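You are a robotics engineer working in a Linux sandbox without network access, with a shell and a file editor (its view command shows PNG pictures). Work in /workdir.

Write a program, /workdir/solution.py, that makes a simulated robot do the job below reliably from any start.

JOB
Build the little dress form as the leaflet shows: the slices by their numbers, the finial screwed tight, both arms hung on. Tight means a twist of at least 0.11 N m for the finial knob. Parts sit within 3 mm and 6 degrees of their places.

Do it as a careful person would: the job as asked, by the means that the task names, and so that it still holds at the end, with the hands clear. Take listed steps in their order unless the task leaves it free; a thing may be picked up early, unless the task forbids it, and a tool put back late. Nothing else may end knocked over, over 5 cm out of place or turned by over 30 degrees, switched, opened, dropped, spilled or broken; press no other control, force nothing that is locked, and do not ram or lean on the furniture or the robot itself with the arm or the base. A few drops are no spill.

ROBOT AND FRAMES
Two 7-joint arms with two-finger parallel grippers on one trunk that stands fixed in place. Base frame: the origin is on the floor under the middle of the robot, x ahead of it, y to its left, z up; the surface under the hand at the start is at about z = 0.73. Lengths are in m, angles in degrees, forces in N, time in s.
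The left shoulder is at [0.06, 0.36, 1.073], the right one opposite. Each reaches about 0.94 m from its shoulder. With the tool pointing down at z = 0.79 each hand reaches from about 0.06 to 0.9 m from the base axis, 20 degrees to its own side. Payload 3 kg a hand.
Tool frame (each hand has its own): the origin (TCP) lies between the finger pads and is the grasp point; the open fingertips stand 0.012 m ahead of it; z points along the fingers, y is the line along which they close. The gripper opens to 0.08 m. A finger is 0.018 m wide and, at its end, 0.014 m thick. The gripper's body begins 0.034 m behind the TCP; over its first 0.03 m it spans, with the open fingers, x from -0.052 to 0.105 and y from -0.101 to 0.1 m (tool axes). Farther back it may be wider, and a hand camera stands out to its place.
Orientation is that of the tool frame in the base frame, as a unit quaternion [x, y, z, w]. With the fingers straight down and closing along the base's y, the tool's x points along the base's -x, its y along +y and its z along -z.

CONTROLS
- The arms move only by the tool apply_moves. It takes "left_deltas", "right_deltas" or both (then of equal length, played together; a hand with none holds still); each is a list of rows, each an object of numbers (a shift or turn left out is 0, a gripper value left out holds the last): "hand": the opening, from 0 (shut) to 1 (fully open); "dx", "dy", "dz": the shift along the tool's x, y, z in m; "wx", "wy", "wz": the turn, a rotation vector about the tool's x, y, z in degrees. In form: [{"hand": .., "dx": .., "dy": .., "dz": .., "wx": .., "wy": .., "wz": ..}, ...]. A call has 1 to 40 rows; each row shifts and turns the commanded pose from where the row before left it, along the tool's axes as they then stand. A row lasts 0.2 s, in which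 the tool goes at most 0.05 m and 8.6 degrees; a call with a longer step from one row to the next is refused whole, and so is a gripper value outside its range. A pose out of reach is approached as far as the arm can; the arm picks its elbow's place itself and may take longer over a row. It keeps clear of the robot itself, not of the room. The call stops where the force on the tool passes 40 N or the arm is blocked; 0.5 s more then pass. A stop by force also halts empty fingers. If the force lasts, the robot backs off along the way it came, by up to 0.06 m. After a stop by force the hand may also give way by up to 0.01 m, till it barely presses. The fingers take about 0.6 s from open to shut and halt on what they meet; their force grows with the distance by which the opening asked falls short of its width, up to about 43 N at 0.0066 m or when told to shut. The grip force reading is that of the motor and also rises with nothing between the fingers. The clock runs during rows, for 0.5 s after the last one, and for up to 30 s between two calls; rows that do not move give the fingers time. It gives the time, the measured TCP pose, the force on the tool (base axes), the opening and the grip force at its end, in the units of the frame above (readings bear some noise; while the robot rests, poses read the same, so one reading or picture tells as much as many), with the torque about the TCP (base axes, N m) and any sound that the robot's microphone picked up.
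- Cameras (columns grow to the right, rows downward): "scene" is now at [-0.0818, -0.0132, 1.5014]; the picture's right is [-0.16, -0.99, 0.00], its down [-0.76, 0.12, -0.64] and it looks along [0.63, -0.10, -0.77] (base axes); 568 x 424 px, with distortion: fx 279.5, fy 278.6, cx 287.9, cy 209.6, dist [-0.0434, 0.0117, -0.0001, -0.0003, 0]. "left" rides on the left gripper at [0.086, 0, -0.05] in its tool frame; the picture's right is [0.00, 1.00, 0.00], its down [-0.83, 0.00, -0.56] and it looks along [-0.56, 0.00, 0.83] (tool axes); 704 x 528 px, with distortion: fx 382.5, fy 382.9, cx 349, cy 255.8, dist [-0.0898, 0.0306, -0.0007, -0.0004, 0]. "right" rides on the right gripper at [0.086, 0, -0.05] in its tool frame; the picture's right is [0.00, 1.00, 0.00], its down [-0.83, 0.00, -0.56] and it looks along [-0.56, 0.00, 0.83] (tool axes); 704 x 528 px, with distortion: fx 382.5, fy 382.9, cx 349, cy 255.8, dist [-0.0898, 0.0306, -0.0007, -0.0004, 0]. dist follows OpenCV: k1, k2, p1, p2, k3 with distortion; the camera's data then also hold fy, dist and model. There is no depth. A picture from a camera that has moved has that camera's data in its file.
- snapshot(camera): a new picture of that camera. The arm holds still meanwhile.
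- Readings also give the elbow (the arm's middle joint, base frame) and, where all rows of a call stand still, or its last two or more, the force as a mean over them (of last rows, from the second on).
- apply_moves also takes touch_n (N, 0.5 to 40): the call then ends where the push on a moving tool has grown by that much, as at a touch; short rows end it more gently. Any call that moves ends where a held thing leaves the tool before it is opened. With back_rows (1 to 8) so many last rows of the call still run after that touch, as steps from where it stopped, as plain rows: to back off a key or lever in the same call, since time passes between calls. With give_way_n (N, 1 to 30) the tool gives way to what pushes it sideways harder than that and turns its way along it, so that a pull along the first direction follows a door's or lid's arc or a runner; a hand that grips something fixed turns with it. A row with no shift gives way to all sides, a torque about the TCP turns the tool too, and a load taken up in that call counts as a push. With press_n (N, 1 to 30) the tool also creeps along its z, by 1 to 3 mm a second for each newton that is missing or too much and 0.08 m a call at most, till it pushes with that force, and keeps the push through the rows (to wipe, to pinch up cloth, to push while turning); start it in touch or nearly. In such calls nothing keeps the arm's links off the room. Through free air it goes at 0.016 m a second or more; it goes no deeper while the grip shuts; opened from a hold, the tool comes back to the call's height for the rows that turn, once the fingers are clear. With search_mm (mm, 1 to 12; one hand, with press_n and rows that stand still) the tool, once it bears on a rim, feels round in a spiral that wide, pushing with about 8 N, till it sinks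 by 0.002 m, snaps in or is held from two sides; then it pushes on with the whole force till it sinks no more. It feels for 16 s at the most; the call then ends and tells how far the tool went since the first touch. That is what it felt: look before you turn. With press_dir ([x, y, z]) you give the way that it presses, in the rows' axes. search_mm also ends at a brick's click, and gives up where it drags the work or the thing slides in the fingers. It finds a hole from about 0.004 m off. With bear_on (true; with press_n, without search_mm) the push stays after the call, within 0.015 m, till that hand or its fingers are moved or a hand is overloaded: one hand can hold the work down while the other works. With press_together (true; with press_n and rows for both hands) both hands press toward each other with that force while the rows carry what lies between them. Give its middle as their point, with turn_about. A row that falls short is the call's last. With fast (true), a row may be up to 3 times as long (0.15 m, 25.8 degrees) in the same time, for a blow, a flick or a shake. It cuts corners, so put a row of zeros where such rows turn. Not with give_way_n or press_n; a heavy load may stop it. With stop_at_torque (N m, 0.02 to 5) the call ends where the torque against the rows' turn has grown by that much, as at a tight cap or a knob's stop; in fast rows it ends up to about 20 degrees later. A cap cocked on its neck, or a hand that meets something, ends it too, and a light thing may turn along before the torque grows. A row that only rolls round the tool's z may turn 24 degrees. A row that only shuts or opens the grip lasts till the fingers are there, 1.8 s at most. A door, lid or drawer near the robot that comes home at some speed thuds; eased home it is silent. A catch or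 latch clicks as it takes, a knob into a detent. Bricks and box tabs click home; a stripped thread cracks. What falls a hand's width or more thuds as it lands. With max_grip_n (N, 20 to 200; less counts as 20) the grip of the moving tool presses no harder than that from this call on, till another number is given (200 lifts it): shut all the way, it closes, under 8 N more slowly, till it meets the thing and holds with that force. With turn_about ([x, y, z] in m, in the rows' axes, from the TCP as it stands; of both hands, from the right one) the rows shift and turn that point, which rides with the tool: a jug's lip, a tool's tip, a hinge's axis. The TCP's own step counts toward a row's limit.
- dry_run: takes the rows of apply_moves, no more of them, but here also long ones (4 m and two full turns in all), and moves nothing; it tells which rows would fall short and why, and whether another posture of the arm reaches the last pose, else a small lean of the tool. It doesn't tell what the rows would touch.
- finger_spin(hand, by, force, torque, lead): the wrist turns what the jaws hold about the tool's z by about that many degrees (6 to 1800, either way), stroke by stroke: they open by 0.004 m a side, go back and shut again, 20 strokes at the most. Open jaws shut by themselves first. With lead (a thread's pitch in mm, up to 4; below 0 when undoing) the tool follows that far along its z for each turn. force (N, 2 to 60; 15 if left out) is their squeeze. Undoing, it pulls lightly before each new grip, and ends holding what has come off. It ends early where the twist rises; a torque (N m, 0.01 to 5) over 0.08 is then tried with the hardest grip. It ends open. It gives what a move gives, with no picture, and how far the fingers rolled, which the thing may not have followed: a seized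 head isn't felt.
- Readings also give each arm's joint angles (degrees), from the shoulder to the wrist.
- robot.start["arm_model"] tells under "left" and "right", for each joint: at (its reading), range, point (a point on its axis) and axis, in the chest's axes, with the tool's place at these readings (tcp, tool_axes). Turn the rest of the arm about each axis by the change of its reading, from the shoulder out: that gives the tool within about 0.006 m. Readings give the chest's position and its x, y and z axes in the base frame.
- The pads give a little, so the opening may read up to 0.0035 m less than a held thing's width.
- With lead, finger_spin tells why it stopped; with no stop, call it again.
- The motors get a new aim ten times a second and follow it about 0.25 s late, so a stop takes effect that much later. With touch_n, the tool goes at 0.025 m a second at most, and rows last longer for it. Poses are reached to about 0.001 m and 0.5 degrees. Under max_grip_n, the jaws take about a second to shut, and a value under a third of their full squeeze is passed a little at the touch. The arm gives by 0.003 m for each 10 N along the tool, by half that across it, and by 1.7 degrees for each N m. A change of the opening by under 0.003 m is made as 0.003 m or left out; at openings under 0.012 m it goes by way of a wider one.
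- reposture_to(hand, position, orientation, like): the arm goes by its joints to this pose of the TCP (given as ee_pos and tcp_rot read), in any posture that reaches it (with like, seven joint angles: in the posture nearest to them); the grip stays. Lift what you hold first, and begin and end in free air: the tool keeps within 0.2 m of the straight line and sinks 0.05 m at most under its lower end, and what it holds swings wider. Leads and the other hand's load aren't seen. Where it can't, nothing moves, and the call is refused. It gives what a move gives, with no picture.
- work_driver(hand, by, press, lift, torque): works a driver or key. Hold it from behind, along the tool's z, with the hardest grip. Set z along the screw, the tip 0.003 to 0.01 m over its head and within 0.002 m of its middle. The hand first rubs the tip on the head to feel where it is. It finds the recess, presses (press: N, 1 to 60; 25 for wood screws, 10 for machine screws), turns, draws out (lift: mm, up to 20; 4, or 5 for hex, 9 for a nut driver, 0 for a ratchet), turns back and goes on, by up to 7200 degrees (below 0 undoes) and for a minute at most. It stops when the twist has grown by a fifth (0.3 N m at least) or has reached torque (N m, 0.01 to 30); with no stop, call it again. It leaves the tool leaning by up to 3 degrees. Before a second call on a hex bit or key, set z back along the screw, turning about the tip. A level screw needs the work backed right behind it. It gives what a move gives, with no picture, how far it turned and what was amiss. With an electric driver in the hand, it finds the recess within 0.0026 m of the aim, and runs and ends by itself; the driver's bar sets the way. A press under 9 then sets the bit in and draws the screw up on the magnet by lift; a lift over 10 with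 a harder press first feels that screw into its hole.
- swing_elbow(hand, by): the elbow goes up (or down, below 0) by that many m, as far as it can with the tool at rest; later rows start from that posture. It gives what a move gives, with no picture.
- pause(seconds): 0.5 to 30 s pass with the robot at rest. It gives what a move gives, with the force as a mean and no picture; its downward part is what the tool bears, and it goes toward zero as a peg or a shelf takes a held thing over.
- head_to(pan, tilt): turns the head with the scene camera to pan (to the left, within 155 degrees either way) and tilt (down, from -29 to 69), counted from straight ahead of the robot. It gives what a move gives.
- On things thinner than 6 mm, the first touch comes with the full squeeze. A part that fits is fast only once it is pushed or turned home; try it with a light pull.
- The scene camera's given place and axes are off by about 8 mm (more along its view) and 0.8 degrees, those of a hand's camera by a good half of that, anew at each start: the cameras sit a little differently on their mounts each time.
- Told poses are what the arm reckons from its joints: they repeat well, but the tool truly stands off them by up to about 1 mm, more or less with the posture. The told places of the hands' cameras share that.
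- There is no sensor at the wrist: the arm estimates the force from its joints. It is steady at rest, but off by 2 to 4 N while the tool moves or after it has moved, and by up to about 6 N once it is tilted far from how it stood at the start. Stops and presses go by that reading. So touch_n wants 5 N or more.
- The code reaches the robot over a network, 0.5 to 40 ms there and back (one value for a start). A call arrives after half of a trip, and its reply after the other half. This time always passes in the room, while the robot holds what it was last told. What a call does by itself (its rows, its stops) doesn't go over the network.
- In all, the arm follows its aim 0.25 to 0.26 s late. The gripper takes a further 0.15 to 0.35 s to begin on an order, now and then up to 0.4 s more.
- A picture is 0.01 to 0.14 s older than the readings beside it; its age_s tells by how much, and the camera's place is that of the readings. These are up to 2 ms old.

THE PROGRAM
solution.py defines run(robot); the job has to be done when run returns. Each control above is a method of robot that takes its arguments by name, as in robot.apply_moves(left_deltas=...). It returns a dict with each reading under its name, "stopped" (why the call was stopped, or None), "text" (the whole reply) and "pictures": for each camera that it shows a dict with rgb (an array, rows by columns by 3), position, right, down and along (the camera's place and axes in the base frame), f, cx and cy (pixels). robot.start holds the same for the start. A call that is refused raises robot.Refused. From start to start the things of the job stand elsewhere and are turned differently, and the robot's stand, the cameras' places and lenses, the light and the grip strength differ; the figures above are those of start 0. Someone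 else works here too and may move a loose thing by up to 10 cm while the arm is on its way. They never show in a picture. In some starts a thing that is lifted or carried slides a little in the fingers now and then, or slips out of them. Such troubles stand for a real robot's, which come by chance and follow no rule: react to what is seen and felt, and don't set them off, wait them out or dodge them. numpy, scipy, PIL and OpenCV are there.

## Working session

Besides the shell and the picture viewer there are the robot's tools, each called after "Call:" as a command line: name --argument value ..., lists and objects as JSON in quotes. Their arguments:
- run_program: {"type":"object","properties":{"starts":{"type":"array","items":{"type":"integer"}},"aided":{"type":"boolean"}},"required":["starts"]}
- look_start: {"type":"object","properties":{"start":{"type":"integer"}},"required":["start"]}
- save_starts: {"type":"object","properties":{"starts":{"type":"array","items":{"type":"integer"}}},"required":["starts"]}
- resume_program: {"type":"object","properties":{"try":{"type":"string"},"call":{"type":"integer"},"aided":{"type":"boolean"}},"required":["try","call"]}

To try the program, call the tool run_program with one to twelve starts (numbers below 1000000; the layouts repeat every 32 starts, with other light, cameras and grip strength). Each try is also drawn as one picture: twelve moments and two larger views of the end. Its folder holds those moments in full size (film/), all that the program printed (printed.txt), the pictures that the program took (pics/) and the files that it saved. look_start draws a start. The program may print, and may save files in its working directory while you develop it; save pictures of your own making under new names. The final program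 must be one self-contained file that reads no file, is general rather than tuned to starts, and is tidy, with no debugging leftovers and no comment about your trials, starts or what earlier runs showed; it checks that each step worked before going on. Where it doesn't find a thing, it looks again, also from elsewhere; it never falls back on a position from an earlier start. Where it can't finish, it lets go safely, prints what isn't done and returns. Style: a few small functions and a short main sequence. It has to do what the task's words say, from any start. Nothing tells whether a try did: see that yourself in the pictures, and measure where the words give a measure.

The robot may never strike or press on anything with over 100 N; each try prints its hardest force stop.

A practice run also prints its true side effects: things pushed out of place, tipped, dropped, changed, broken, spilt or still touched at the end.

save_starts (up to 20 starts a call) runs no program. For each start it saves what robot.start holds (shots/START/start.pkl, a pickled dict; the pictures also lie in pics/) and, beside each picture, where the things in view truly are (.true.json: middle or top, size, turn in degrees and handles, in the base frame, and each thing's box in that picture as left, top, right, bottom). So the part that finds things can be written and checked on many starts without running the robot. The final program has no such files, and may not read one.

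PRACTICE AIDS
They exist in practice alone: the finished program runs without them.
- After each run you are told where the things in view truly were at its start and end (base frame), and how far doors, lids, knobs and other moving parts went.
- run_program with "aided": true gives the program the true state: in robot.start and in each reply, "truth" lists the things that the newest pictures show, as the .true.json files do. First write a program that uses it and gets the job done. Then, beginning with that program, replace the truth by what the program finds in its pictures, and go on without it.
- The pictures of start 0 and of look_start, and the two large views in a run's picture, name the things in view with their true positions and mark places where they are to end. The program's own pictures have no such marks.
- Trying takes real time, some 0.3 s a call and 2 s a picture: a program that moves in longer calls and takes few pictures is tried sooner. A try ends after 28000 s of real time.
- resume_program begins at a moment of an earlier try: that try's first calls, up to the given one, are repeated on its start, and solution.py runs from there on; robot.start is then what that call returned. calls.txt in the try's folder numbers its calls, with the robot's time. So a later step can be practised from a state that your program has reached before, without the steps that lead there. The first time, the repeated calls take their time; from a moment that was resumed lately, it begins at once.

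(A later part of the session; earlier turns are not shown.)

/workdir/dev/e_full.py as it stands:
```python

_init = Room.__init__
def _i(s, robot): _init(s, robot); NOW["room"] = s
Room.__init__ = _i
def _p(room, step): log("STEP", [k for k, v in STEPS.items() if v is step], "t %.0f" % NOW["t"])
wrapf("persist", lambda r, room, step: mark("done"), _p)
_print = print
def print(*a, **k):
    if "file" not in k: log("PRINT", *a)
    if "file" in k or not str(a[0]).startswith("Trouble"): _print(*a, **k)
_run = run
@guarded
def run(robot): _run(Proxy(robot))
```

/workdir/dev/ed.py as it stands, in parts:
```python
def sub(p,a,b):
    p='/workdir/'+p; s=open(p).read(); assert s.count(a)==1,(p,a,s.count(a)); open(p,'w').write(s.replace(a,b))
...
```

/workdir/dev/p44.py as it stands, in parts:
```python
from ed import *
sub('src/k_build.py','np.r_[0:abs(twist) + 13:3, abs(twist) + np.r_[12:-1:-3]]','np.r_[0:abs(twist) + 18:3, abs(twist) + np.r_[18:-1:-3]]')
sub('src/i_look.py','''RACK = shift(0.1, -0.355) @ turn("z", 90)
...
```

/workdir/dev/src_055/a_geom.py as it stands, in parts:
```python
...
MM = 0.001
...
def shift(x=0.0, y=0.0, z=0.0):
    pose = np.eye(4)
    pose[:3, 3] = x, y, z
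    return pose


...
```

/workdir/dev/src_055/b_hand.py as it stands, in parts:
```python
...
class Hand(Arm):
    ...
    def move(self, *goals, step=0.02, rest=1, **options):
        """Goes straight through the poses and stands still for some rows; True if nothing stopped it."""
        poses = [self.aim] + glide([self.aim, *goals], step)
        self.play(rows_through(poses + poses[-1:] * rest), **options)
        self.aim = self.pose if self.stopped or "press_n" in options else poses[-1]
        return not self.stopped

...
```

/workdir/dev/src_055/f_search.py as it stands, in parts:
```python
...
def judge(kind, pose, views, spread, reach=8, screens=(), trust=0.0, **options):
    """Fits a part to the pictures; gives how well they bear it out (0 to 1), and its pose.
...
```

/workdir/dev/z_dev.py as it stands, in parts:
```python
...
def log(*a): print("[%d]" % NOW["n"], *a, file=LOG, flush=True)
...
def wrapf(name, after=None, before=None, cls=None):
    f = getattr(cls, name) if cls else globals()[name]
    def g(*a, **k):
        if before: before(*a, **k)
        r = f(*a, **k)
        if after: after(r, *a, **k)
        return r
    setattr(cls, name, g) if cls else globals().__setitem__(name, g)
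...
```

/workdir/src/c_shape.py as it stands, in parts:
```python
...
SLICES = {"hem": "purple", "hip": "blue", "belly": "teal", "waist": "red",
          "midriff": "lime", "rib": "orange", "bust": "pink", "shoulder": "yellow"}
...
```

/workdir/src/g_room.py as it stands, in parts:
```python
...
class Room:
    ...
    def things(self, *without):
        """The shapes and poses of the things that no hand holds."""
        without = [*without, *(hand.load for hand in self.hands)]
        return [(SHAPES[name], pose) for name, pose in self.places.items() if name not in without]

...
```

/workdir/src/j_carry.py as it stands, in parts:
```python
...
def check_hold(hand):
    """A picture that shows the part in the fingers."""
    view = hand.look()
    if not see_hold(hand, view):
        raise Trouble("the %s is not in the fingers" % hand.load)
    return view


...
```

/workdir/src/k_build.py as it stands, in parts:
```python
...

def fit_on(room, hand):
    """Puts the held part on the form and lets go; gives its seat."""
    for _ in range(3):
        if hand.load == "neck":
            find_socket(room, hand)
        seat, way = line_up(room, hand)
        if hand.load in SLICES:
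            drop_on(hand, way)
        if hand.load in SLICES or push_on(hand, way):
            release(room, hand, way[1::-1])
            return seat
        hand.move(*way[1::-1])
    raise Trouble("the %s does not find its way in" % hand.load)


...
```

```bash
cd /workdir; cat src/i_look.py; cat src/g_room.py
```

```text
# ---------------------------------------------------------------- getting about and looking

RACK, SAG = shift(0.1, -0.355) @ turn("z", 90), turn("y", 3.7)
HOLDERS = {"disc": shift(-0.115, 0, 0.0085),
           **{arm: RACK @ turn("z", 180 * i) @ shift(0.037, 0, 0.095) @ SAG for i, arm in enumerate(ARMS)}}
# For the left hand: a point of the board, and the camera's distance, yaw and pitch.
OUTLOOKS = (((0, 0.33), 0.36, 0, 65), ((0, 0.08), 0.36, -10, 65), ((-0.05, 0.12), 0.29, -80, 48),
            ((-0.1, 0.2), 0.27, 0, 88), ((-0.07, 0.3), 0.29, 80, 52))
STRIDES = (55,) * 6 + (150,)


def travel(room, hand, joints):
    """Takes the arm to a posture by a free way."""
    for goal in room.route(hand, joints):
        for via in np.linspace(hand.joints, goal, int(np.max(abs(goal - hand.joints) / STRIDES)) + 2)[1:]:
            hand.assume(via)


def park(room, hand):
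    if span(hand.joints, hand.rest) > 0.05:
        travel(room, hand, hand.rest)


def approach(room, hand, joints):
    """Takes the arm to a posture with the other one parked; if that is shut in, this one makes way first."""
    try:
        park(room, room.other(hand))
    except Trouble:
        park(room, hand)
        park(room, room.other(hand))
    travel(room, hand, joints)


def outlook(room, hand, point, distance, yaw, pitch):
    """A posture, if there is a safe one, in which the hand's camera looks at the point."""
    tool = turn("z", yaw) @ turn("y", pitch - 55.8) @ DOWN
    tool = placed(tool @ MOUNT, point) @ shift(z=-distance) @ inv(MOUNT)
    joints = hand.postures([tool])[0]
    if joints is not None and room.posture_clearance(hand.forward(joints[0]), 0.08, room.obstacles()) > 0.02:
        return joints[0]


def look_from(room, hand, point, distance, yaw, pitch):
    """Pictures of a point (one or none), from that side or one near it."""
    for further, aside in itertools.product((0, 0.06), (0, 20, -20, 45, -45)):
        joints = outlook(room, hand, point, distance + further, yaw + aside, pitch)
        if joints is not None:
            approach(room, hand, joints)
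            return [hand.look()]
    return []


def look_over_board(room, hand, aside=0):
    hand.fingers(0.08)
    views = []
    for (x, y), distance, yaw, pitch in OUTLOOKS:
        point = apply(room.board, (x, y * hand.sign, 0))
        views += look_from(room, hand, point, distance, yaw * hand.sign + aside, pitch)
    return views


def look_over_room(room):
    """Finds the board and the leaflet with the head's camera."""
    for pan, tilt in ((0, 48), (-12, 42), (12, 55)):
        room.robot.head_to(pan=pan, tilt=tilt)
        picture = room.robot.snapshot(camera="scene")["pictures"]["scene"]
        view = View(picture, told_pose(picture))
        board = find_board([view])
        if board is not None:
            room.board = fit(SHAPES["board"], board, [view], (20, 20, 1, 0.1, 0.1, 2))[0]
            view.cast = colour_cast([view], room.board)
            rating, room.places["leaflet"] = find_leaflet(view, room.board)
            if rating > 0.5:
                return
    raise Trouble("the board and the leaflet are not seen")


def set_cameras_right(room):
    """Corrects the hands' cameras by the board's grid; gives their pictures of it."""
    views = [look_over_board(room, hand) for hand in room.hands]
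    board = find_board(sum(views, []))
    if board is None:
        raise Trouble("the work board is not seen")
    for hand, own in zip(room.hands, views):
        error, hand.board = calibrate(own, board)
        hand.mount, hand.cast = hand.mount @ error, colour_cast(own, hand.board)
        for view in own:
            view.cast = hand.cast
    left, right = (hand.board for hand in room.hands)
    if apart(left, right) > 6 * MM:
        raise Trouble("the hands' cameras do not agree")
    room.board = left @ screw(unscrew(inv(left) @ right) / 2)
    return sum(views, [])


def survey(room):
    """Finds everything on the table."""
    for hand in room.hands:
        park(room, hand)
    look_over_room(room)
    room.floor, told = BOARD_Z + 0.11, room.board
    views = set_cameras_right(room)
    room.floor = BOARD_Z
    room.places["leaflet"] = refit_leaflet(room.board @ inv(told) @ room.places["leaflet"], views)
    for name, holder in {"rack": RACK, **HOLDERS}.items():
        room.places[name] = room.board @ holder
    doubtful = [name for name in SEATS if not spot(room, name, views, room.board) or name == "finial"]
    for name in doubtful:
        hunt(room, name)


def aloft(pose):
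    return pose[2, 3] > BOARD_Z + 0.06


def spot(room, name, views, board, within=None):
    """Notes where the pictures show a part: where it was or on its holder, else nearby or anywhere on the table."""
    shape, last, others = SHAPES[name], room.places.get(name), room.things(name)
    rating, pose = 0, None
    for known in (last, room.board @ HOLDERS[name] if name in HOLDERS else None):
        if known is not None and rating < CERTAIN:
            close = nearest(views, apply(known, shape.middle))
            fits = [judge(name, way, close, (3, 3, 1, 2, 2, 5), 10, others) for way in lookalikes(name, known)]
            if best_of(fits)[0] < CERTAIN and aloft(known):
                fits.append(refit(name, known, close, others))
            rating, pose = best_of([(rating, pose), *fits])
    if rating < CERTAIN:
        area = (grid_around(placed(board, np.r_[last[:2, 3], board[2, 3]]), within, within) if within
                else grid_around(board @ shift(0.08), 0.28, 0.6))
        rating, pose = best_of([(rating, pose), search(name, views, area, board, others)])
    if rating >= SEEN and name == "finial":
        pose = laid_down(name, rating, pose, nearest(views, apply(pose, shape.middle)), board, others)
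    if rating >= SEEN:
        room.places[name] = at_rest(shape, pose, room.board) if name == "disc" else pose
    return rating >= SEEN


def look_around(room, point):
    """Pictures of a point from two sides, and the board's pose as that hand reckons it."""
    hand = min(room.hands, key=lambda hand: norm(point - hand.shoulder))
    hand.fingers(0.08)
    outward = heading(point - hand.shoulder)
    return [view for aside in (-50, 50) for view in look_from(room, hand, point, 0.28, outward + aside, 65)], hand.board


def hunt(room, name):
    """Looks for a part from more and more places: at and under its last place, on the form, all over the table."""
    last = room.places.get(name)
    if last is not None:
        for point in (apply(last, SHAPES[name].middle), np.r_[last[:2, 3], BOARD_Z])[not aloft(last):]:
            if spot(room, name, *look_around(room, point), 0.2):
                return
    if room.mounted and name not in ARMS:
        top = room.mounted[-1]
        room.places[name] = shift(z=0.02) @ room.places[top]
        views, board = look_around(room, room.places[top][:3, 3])
        if spot(room, name, views, shift(z=SEATS[top][2, 3] + SHAPES[top].box[1, 2]) @ board, 0.05):
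            return
    room.places.pop(name, None)
    for aside in (30, -30):
        if spot(room, name, [view for hand in room.hands for view in look_over_board(room, hand, aside)], room.board):
            return
    raise Trouble("the %s is not found" % name)


def find_lost(room):
    for name in SEATS:
        if name not in room.places:
            hunt(room, name)


# ---------------------------------------------------------------- keeping clear of things

def box(xs, ys, zs):
    """The low and the high corner."""
    return np.array([xs, ys, zs], float).T * MM


HAND_BODY = np.array([box((-26, 26), (-105, 105), (-60, -32)), box((-35, 35), (-106, 106), (-115, -54)),
                      box((-55, 0), (-25, 25), (-110, -46)), box((0, 80), (-10, 10), (-100, -48)),
                      box((68, 108), (-20, 20), (-72, -31))])
SIDE_ROOM = 0.65


def hand_boxes(gap):
    inner = gap / 2 / MM
    finger = np.array([box((-9.3, 9.3), (inner, inner + 15), (-8, 12.1)),
                       box((-12, 12), (inner + 5, inner + 29), (-36, -8))])
    return np.concatenate([HAND_BODY, finger, np.sort(finger * (1, -1, 1), axis=1)])


def box_corners(boxes):
    return np.concatenate([block(*corners.T) for corners in boxes])


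def box_distance(boxes, points):
    """How far each point lies from the nearest box; less than nothing inside."""
    (low, high), points = boxes.transpose(1, 2, 0)[..., None], np.ascontiguousarray(points.T)[:, None]
    beyond = np.maximum(low - points, points - high)
    return (np.sqrt(np.square(np.maximum(beyond, 0)).sum(0)) + np.minimum(beyond.max(0), 0)).min(0)


# Along the forearm, which bulges to one side: how far to that side, how far back from the wrist, and the radius.
FOREARM_BALLS = MM * np.array([(0, 0, 68), (75, 0, 68), (75, 60, 60), (45, 120, 70),
                               (20, 180, 75), (0, 250, 75), (0, 320, 85)])


def link_balls(elbow, wrist, tool):
    """Balls (centre and radius) that cover the arm from its elbow to its hand."""
    forearm = wrist[:3, 3] + FOREARM_BALLS[:, :2] @ (wrist[:3, 1], -elbow[:3, 2])
    flange = apply(tool, np.outer((-0.14, -0.19, -0.24), UP))
    centres = np.r_[apply(elbow, [(0, -0.055, 0), (0, 0.055, 0)]), forearm, flange]
    return np.c_[centres, np.r_[0.085, 0.085, FOREARM_BALLS[:, 2], 0.06, 0.065, 0.06]]


def arm_balls(frames, gap):
    """Balls that cover an arm and its hand."""
    points = apply(frames[2], np.concatenate([block(*np.linspace(*corners, 4).T) for corners in hand_boxes(gap)]))
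    return np.r_[link_balls(*frames), np.c_[points, np.full(len(points), 0.008)]]


def shape_balls(shape, pose):
    return np.c_[apply(pose, shape.sparse), np.full(len(shape.sparse), shape.cell / 2 + MM)]


class Room:
    """Where things are, and how the arms get about between them."""

    def __init__(self, robot):
        self.robot, self.hands = robot, [Hand(robot, "left"), Hand(robot, "right")]
        self.places, self.mounted, self.begun, self.tried = {}, [], set(), Counter()
        self.board, self.floor, self.bare_stand = shift(0.6, 0, BOARD_Z), 1.0, None

    def other(self, hand):
        return self.hands[hand is self.hands[0]]

    def wariness(self, name, hand, grip):
        """What counts against a grip that has been tried before."""
        return self.tried[name, hand.side, grip.pose.tobytes()] / 2

    def things(self, *without):
        """The shapes and poses of the things that no hand holds."""
        without = [*without, *(hand.load for hand in self.hands)]
        return [(SHAPES[name], pose) for name, pose in self.places.items() if name not in without]

    def obstacles(self, focus=None, without=()):
        """Balls that cover the things that no hand holds, finely near the focus."""
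        found = [np.zeros((0, 4))]
        for shape, pose in self.things(*without):
            balls = shape_balls(shape, pose)
            if focus is not None:
                fine = np.c_[apply(pose, shape.points), np.full(len(shape.points), shape.spacing)]
                balls = np.r_[fine[norm(fine[:, :3] - focus, axis=1) < 0.06],
                              balls[norm(balls[:, :3] - focus, axis=1) > 0.055]]
            found.append(balls)
        return np.concatenate(found)

    def other_arm(self, hand):
        """Balls that cover the other arm and what it holds."""
        other = self.other(hand)
        balls = arm_balls(other.forward(other.joints), other.gap)
        return np.r_[balls, shape_balls(SHAPES[other.load], other.pose @ other.hold)] if other.load else balls

    def hand_clearance(self, tool, boxes, obstacles):
        """How far boxes that ride with the tool stay from the obstacles, the table and the wall."""
        corners = apply(inv(self.board) @ tool, box_corners(boxes))
        off_board = (abs(corners[:, :2]) > SHAPES["board"].box[1, :2] + 3 * MM).any(1)
        height = corners[:, 2] + BOARD_Z - self.floor + off_board * (BOARD_Z - TABLE_Z)
        near = obstacles[norm(obstacles[:, :3] - tool[:3, 3], axis=1) < 0.2 + obstacles[:, 3]]
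        return min(height.min(), SIDE_ROOM - abs(corners[:, 1]).max(),
                   np.min(box_distance(boxes, apply(inv(tool), near[:, :3])) - near[:, 3], initial=0.05))

    def arm_clearance(self, frames, obstacles):
        balls = link_balls(*frames)
        room = np.minimum(balls[:, 2] - self.floor, SIDE_ROOM + 0.02 - abs(apply(inv(self.board), balls[:, :3])[:, 1]))
        free = np.min(cdist(balls[:, :3], obstacles[:, :3]) - obstacles[:, 3], axis=1, initial=1)
        return (np.minimum(room, free) - balls[:, 3]).min()

    def posture_clearance(self, frames, gap, obstacles):
        return min(self.hand_clearance(frames[2], hand_boxes(gap), obstacles), self.arm_clearance(frames, obstacles))

    def clearance(self, hand, joints, obstacles):
        """How far an arm in some posture, and what it holds, stay from everything."""
        frames = hand.forward(joints)
        load = self.hand_clearance(frames[2] @ hand.hold, SHAPES[hand.load].boxes, obstacles) if hand.load else 1
        return min(load, self.posture_clearance(frames, hand.gap, obstacles))

    def peril(self, name, tool):
        """How far a part could roll if it fell from the tool: off the table's front or, less bad, behind the board."""
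        x, _, height = apply(inv(self.board), tool[:3, 3])
        return max(0, TABLE_FRONT + abs(x) + 0.06 + height * (0.4 if name in ROUND else 0.1)) * (1 if x < 0 else 0.5)

    def route(self, hand, goal):
        """Postures by which the arm gets to the goal posture, clear of everything."""
        clearance = functools.partial(self.clearance, hand, obstacles=np.r_[self.obstacles(), self.other_arm(hand)])

        @functools.cache
        def toll(a, b):
            """The length of a stage, and much more where a load that fell could be lost."""
            perils = [self.peril(hand.load, hand.forward(joints)[2]) for joints in np.linspace(a, b, 5) if hand.load]
            return span(a, b) * (1 + 10 * sum(perils)) + 0.05 * (a != b)

        @functools.cache
        def clear(a, b, margin):
            for joints in np.linspace(a, b, int(span(a, b) / 0.02) + 2):
                if clearance(joints) < min(margin, *(least + 0.1 * span(joints, end) for end, least in ends.items())):
                    return False
            return True

        start, goal = tuple(hand.joints), tuple(goal)
        ends = {end: min(clearance(end) * np.array([0.6, 1]) - 2 * MM).clip(None, 0.012) for end in (start, goal)}
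        for sprinkled, margin in ((0, 0.025), (50, 0.025), (50, 0.012)):
            outs = [[end] + [tuple(joints) for joints in hand.raised(end, sprinkled)] for end in (start, goal)]
            paths = [(start, first, *middle, last, goal) for first, last in itertools.product(*outs)
                     for middle in ((), (tuple(hand.rest),))]
            for path in sorted(paths, key=lambda path: sum(map(toll, path, path[1:]))):
                if (clear(*path[:2], ends[start]) and clear(*path[-2:], ends[goal])
                        and all(clear(a, b, margin) for a, b in zip(path[1:-2], path[2:-1]))):
                    return [np.array(b) for a, b in zip(path, path[1:]) if a != b]
        raise Trouble("the %s arm has no free way" % hand.side)
```

```bash
cd /workdir; cat > dev/pm.py <<'E'
import sys,glob
from PIL import Image, ImageDraw
run,a,b=sys.argv[1],int(sys.argv[2]),int(sys.argv[3])
fs=sorted(glob.glob(f'/workdir/runs/{run}/pics/*.png'),key=lambda f:int(f.split('/')[-1].split('_')[0]))
names=[f for f in fs if a<=int(f.split('/')[-1].split('_')[0])<=b][:16]
W,H=528,396
m=Image.new('RGB',(W*4,H*((len(names)+3)//4)))
for i,n in enumerate(names):
    im=Image.open(n).resize((W,H)); ImageDraw.Draw(im).text((5,5),n.split('/')[-1],fill=(255,0,0))
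    m.paste(im,(i%4*W,i//4*H))
m.save('/workdir/dev/m.png')
E
python3 dev/pm.py 057_start210 95 177
```

```text
(no output)
```

View /workdir/dev/m.png

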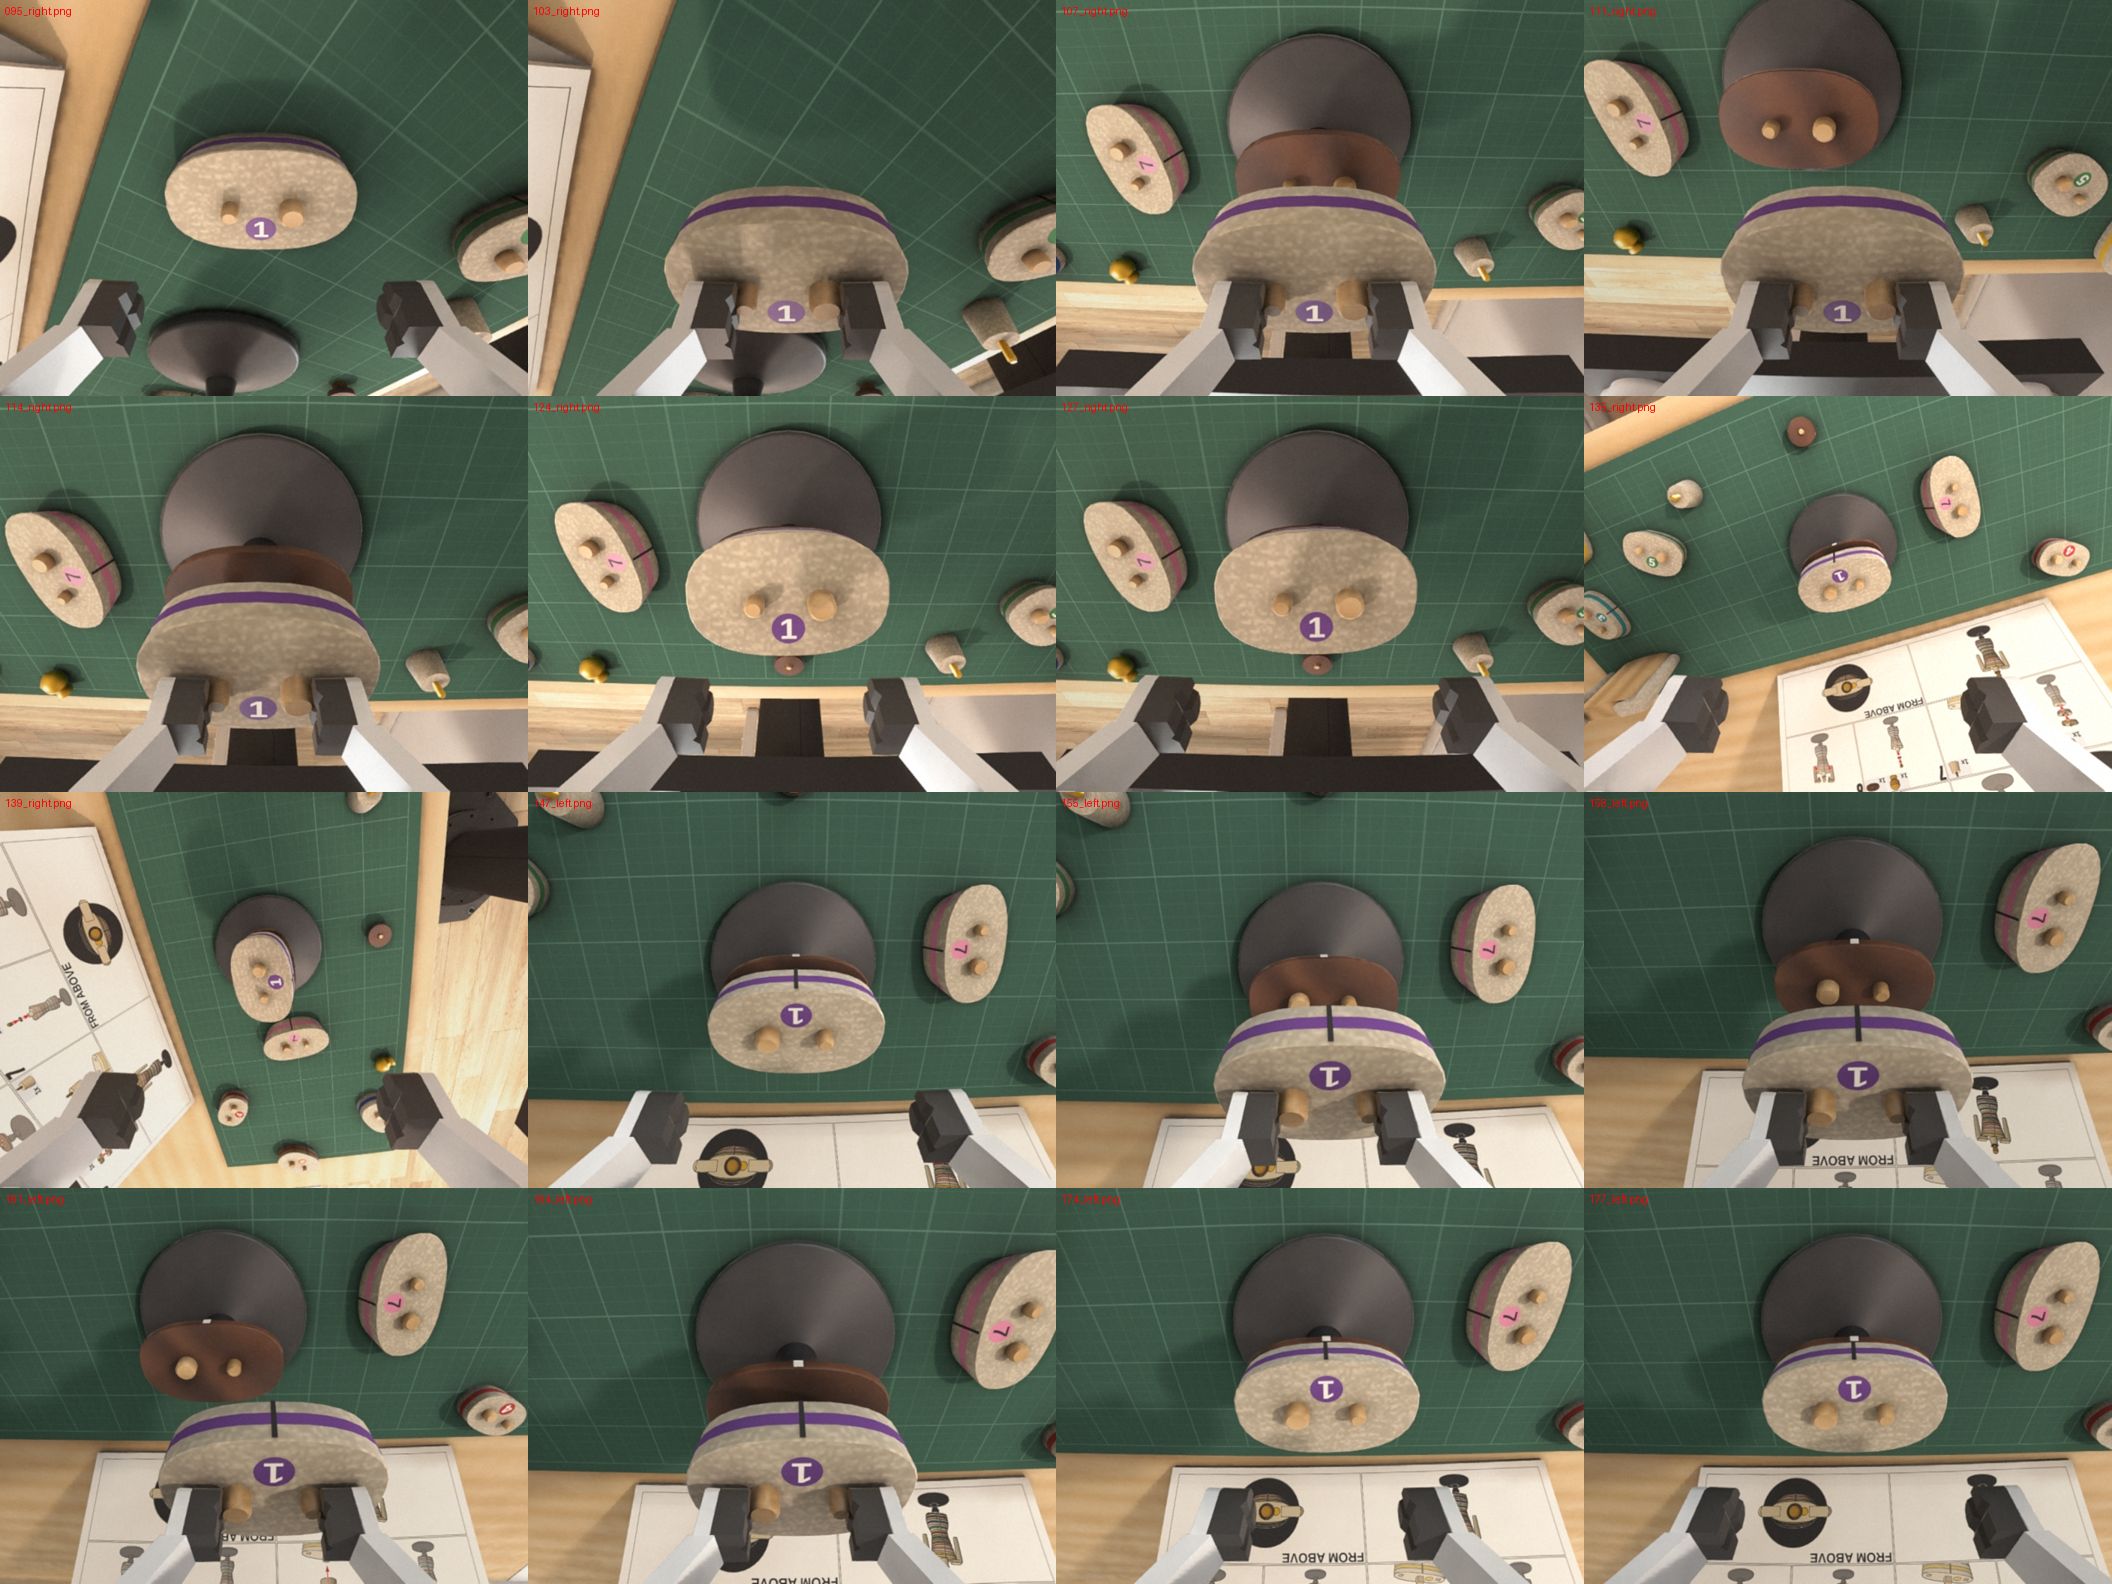

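```bash
cd /workdir/dev; cp -r ../src src_057; python3 - <<'E'
from ed import *
sub('src/k_build.py','''def fit_on(room, hand):''','''def has_caught(room, hand):
    """Lifts the finial a little; if it has caught the thread, the neck comes along and both are set back."""
    low, lift, neck = hand.aim, shift(z=7 * MM), room.places["neck"]
    hand.move(lift @ low)
    views, others = [check_hold(hand)], room.things("neck", "disc")
    stayed, lifted = (judge("neck with disc", pose, views, (1, 1, 1, 0.1, 0.1, 0.1), 6, others, 0.6)[0]
                      for pose in (neck, lift @ neck))
    if lifted > stayed:
        hand.move(low, step=2 * MM, touch_n=6)
    return lifted > stayed


def fit_on(room, hand):''')
sub('src/k_build.py','''        if hand.load in SLICES or push_on(hand, way):''','''        if hand.load in SLICES or push_on(hand, way) or (hand.load == "finial" and has_caught(room, hand)):''')
E
cat > e_catch.py <<'E'
_po = push_on
def push_on(hand, way):
    if hand.load == "finial":
        hand.move(shift(z=4 * MM) @ way[2], step=2 * MM, touch_n=6); log("CATCH-NO begin")
        log("CATCH-NO", has_caught(NOW["room"], hand))
        r = _po(hand, way); log("CATCH-YES begin, height test", r)
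        return False
    return _po(hand, way)
wrapf("has_caught", lambda r, *a: log("CAUGHT", r))
E
./mk.sh z_dev.py e_full.py e_catch.py; cat L.sh
```

```text
#!/bin/bash
cd /workdir/dev; ./lg.sh $1 | awk -F'[][]' -v a=$2 -v b=$3 '$2>=a && $2<=b' | grep -v "travel\|fingers 8" | cut -c1-${4:-170}
```

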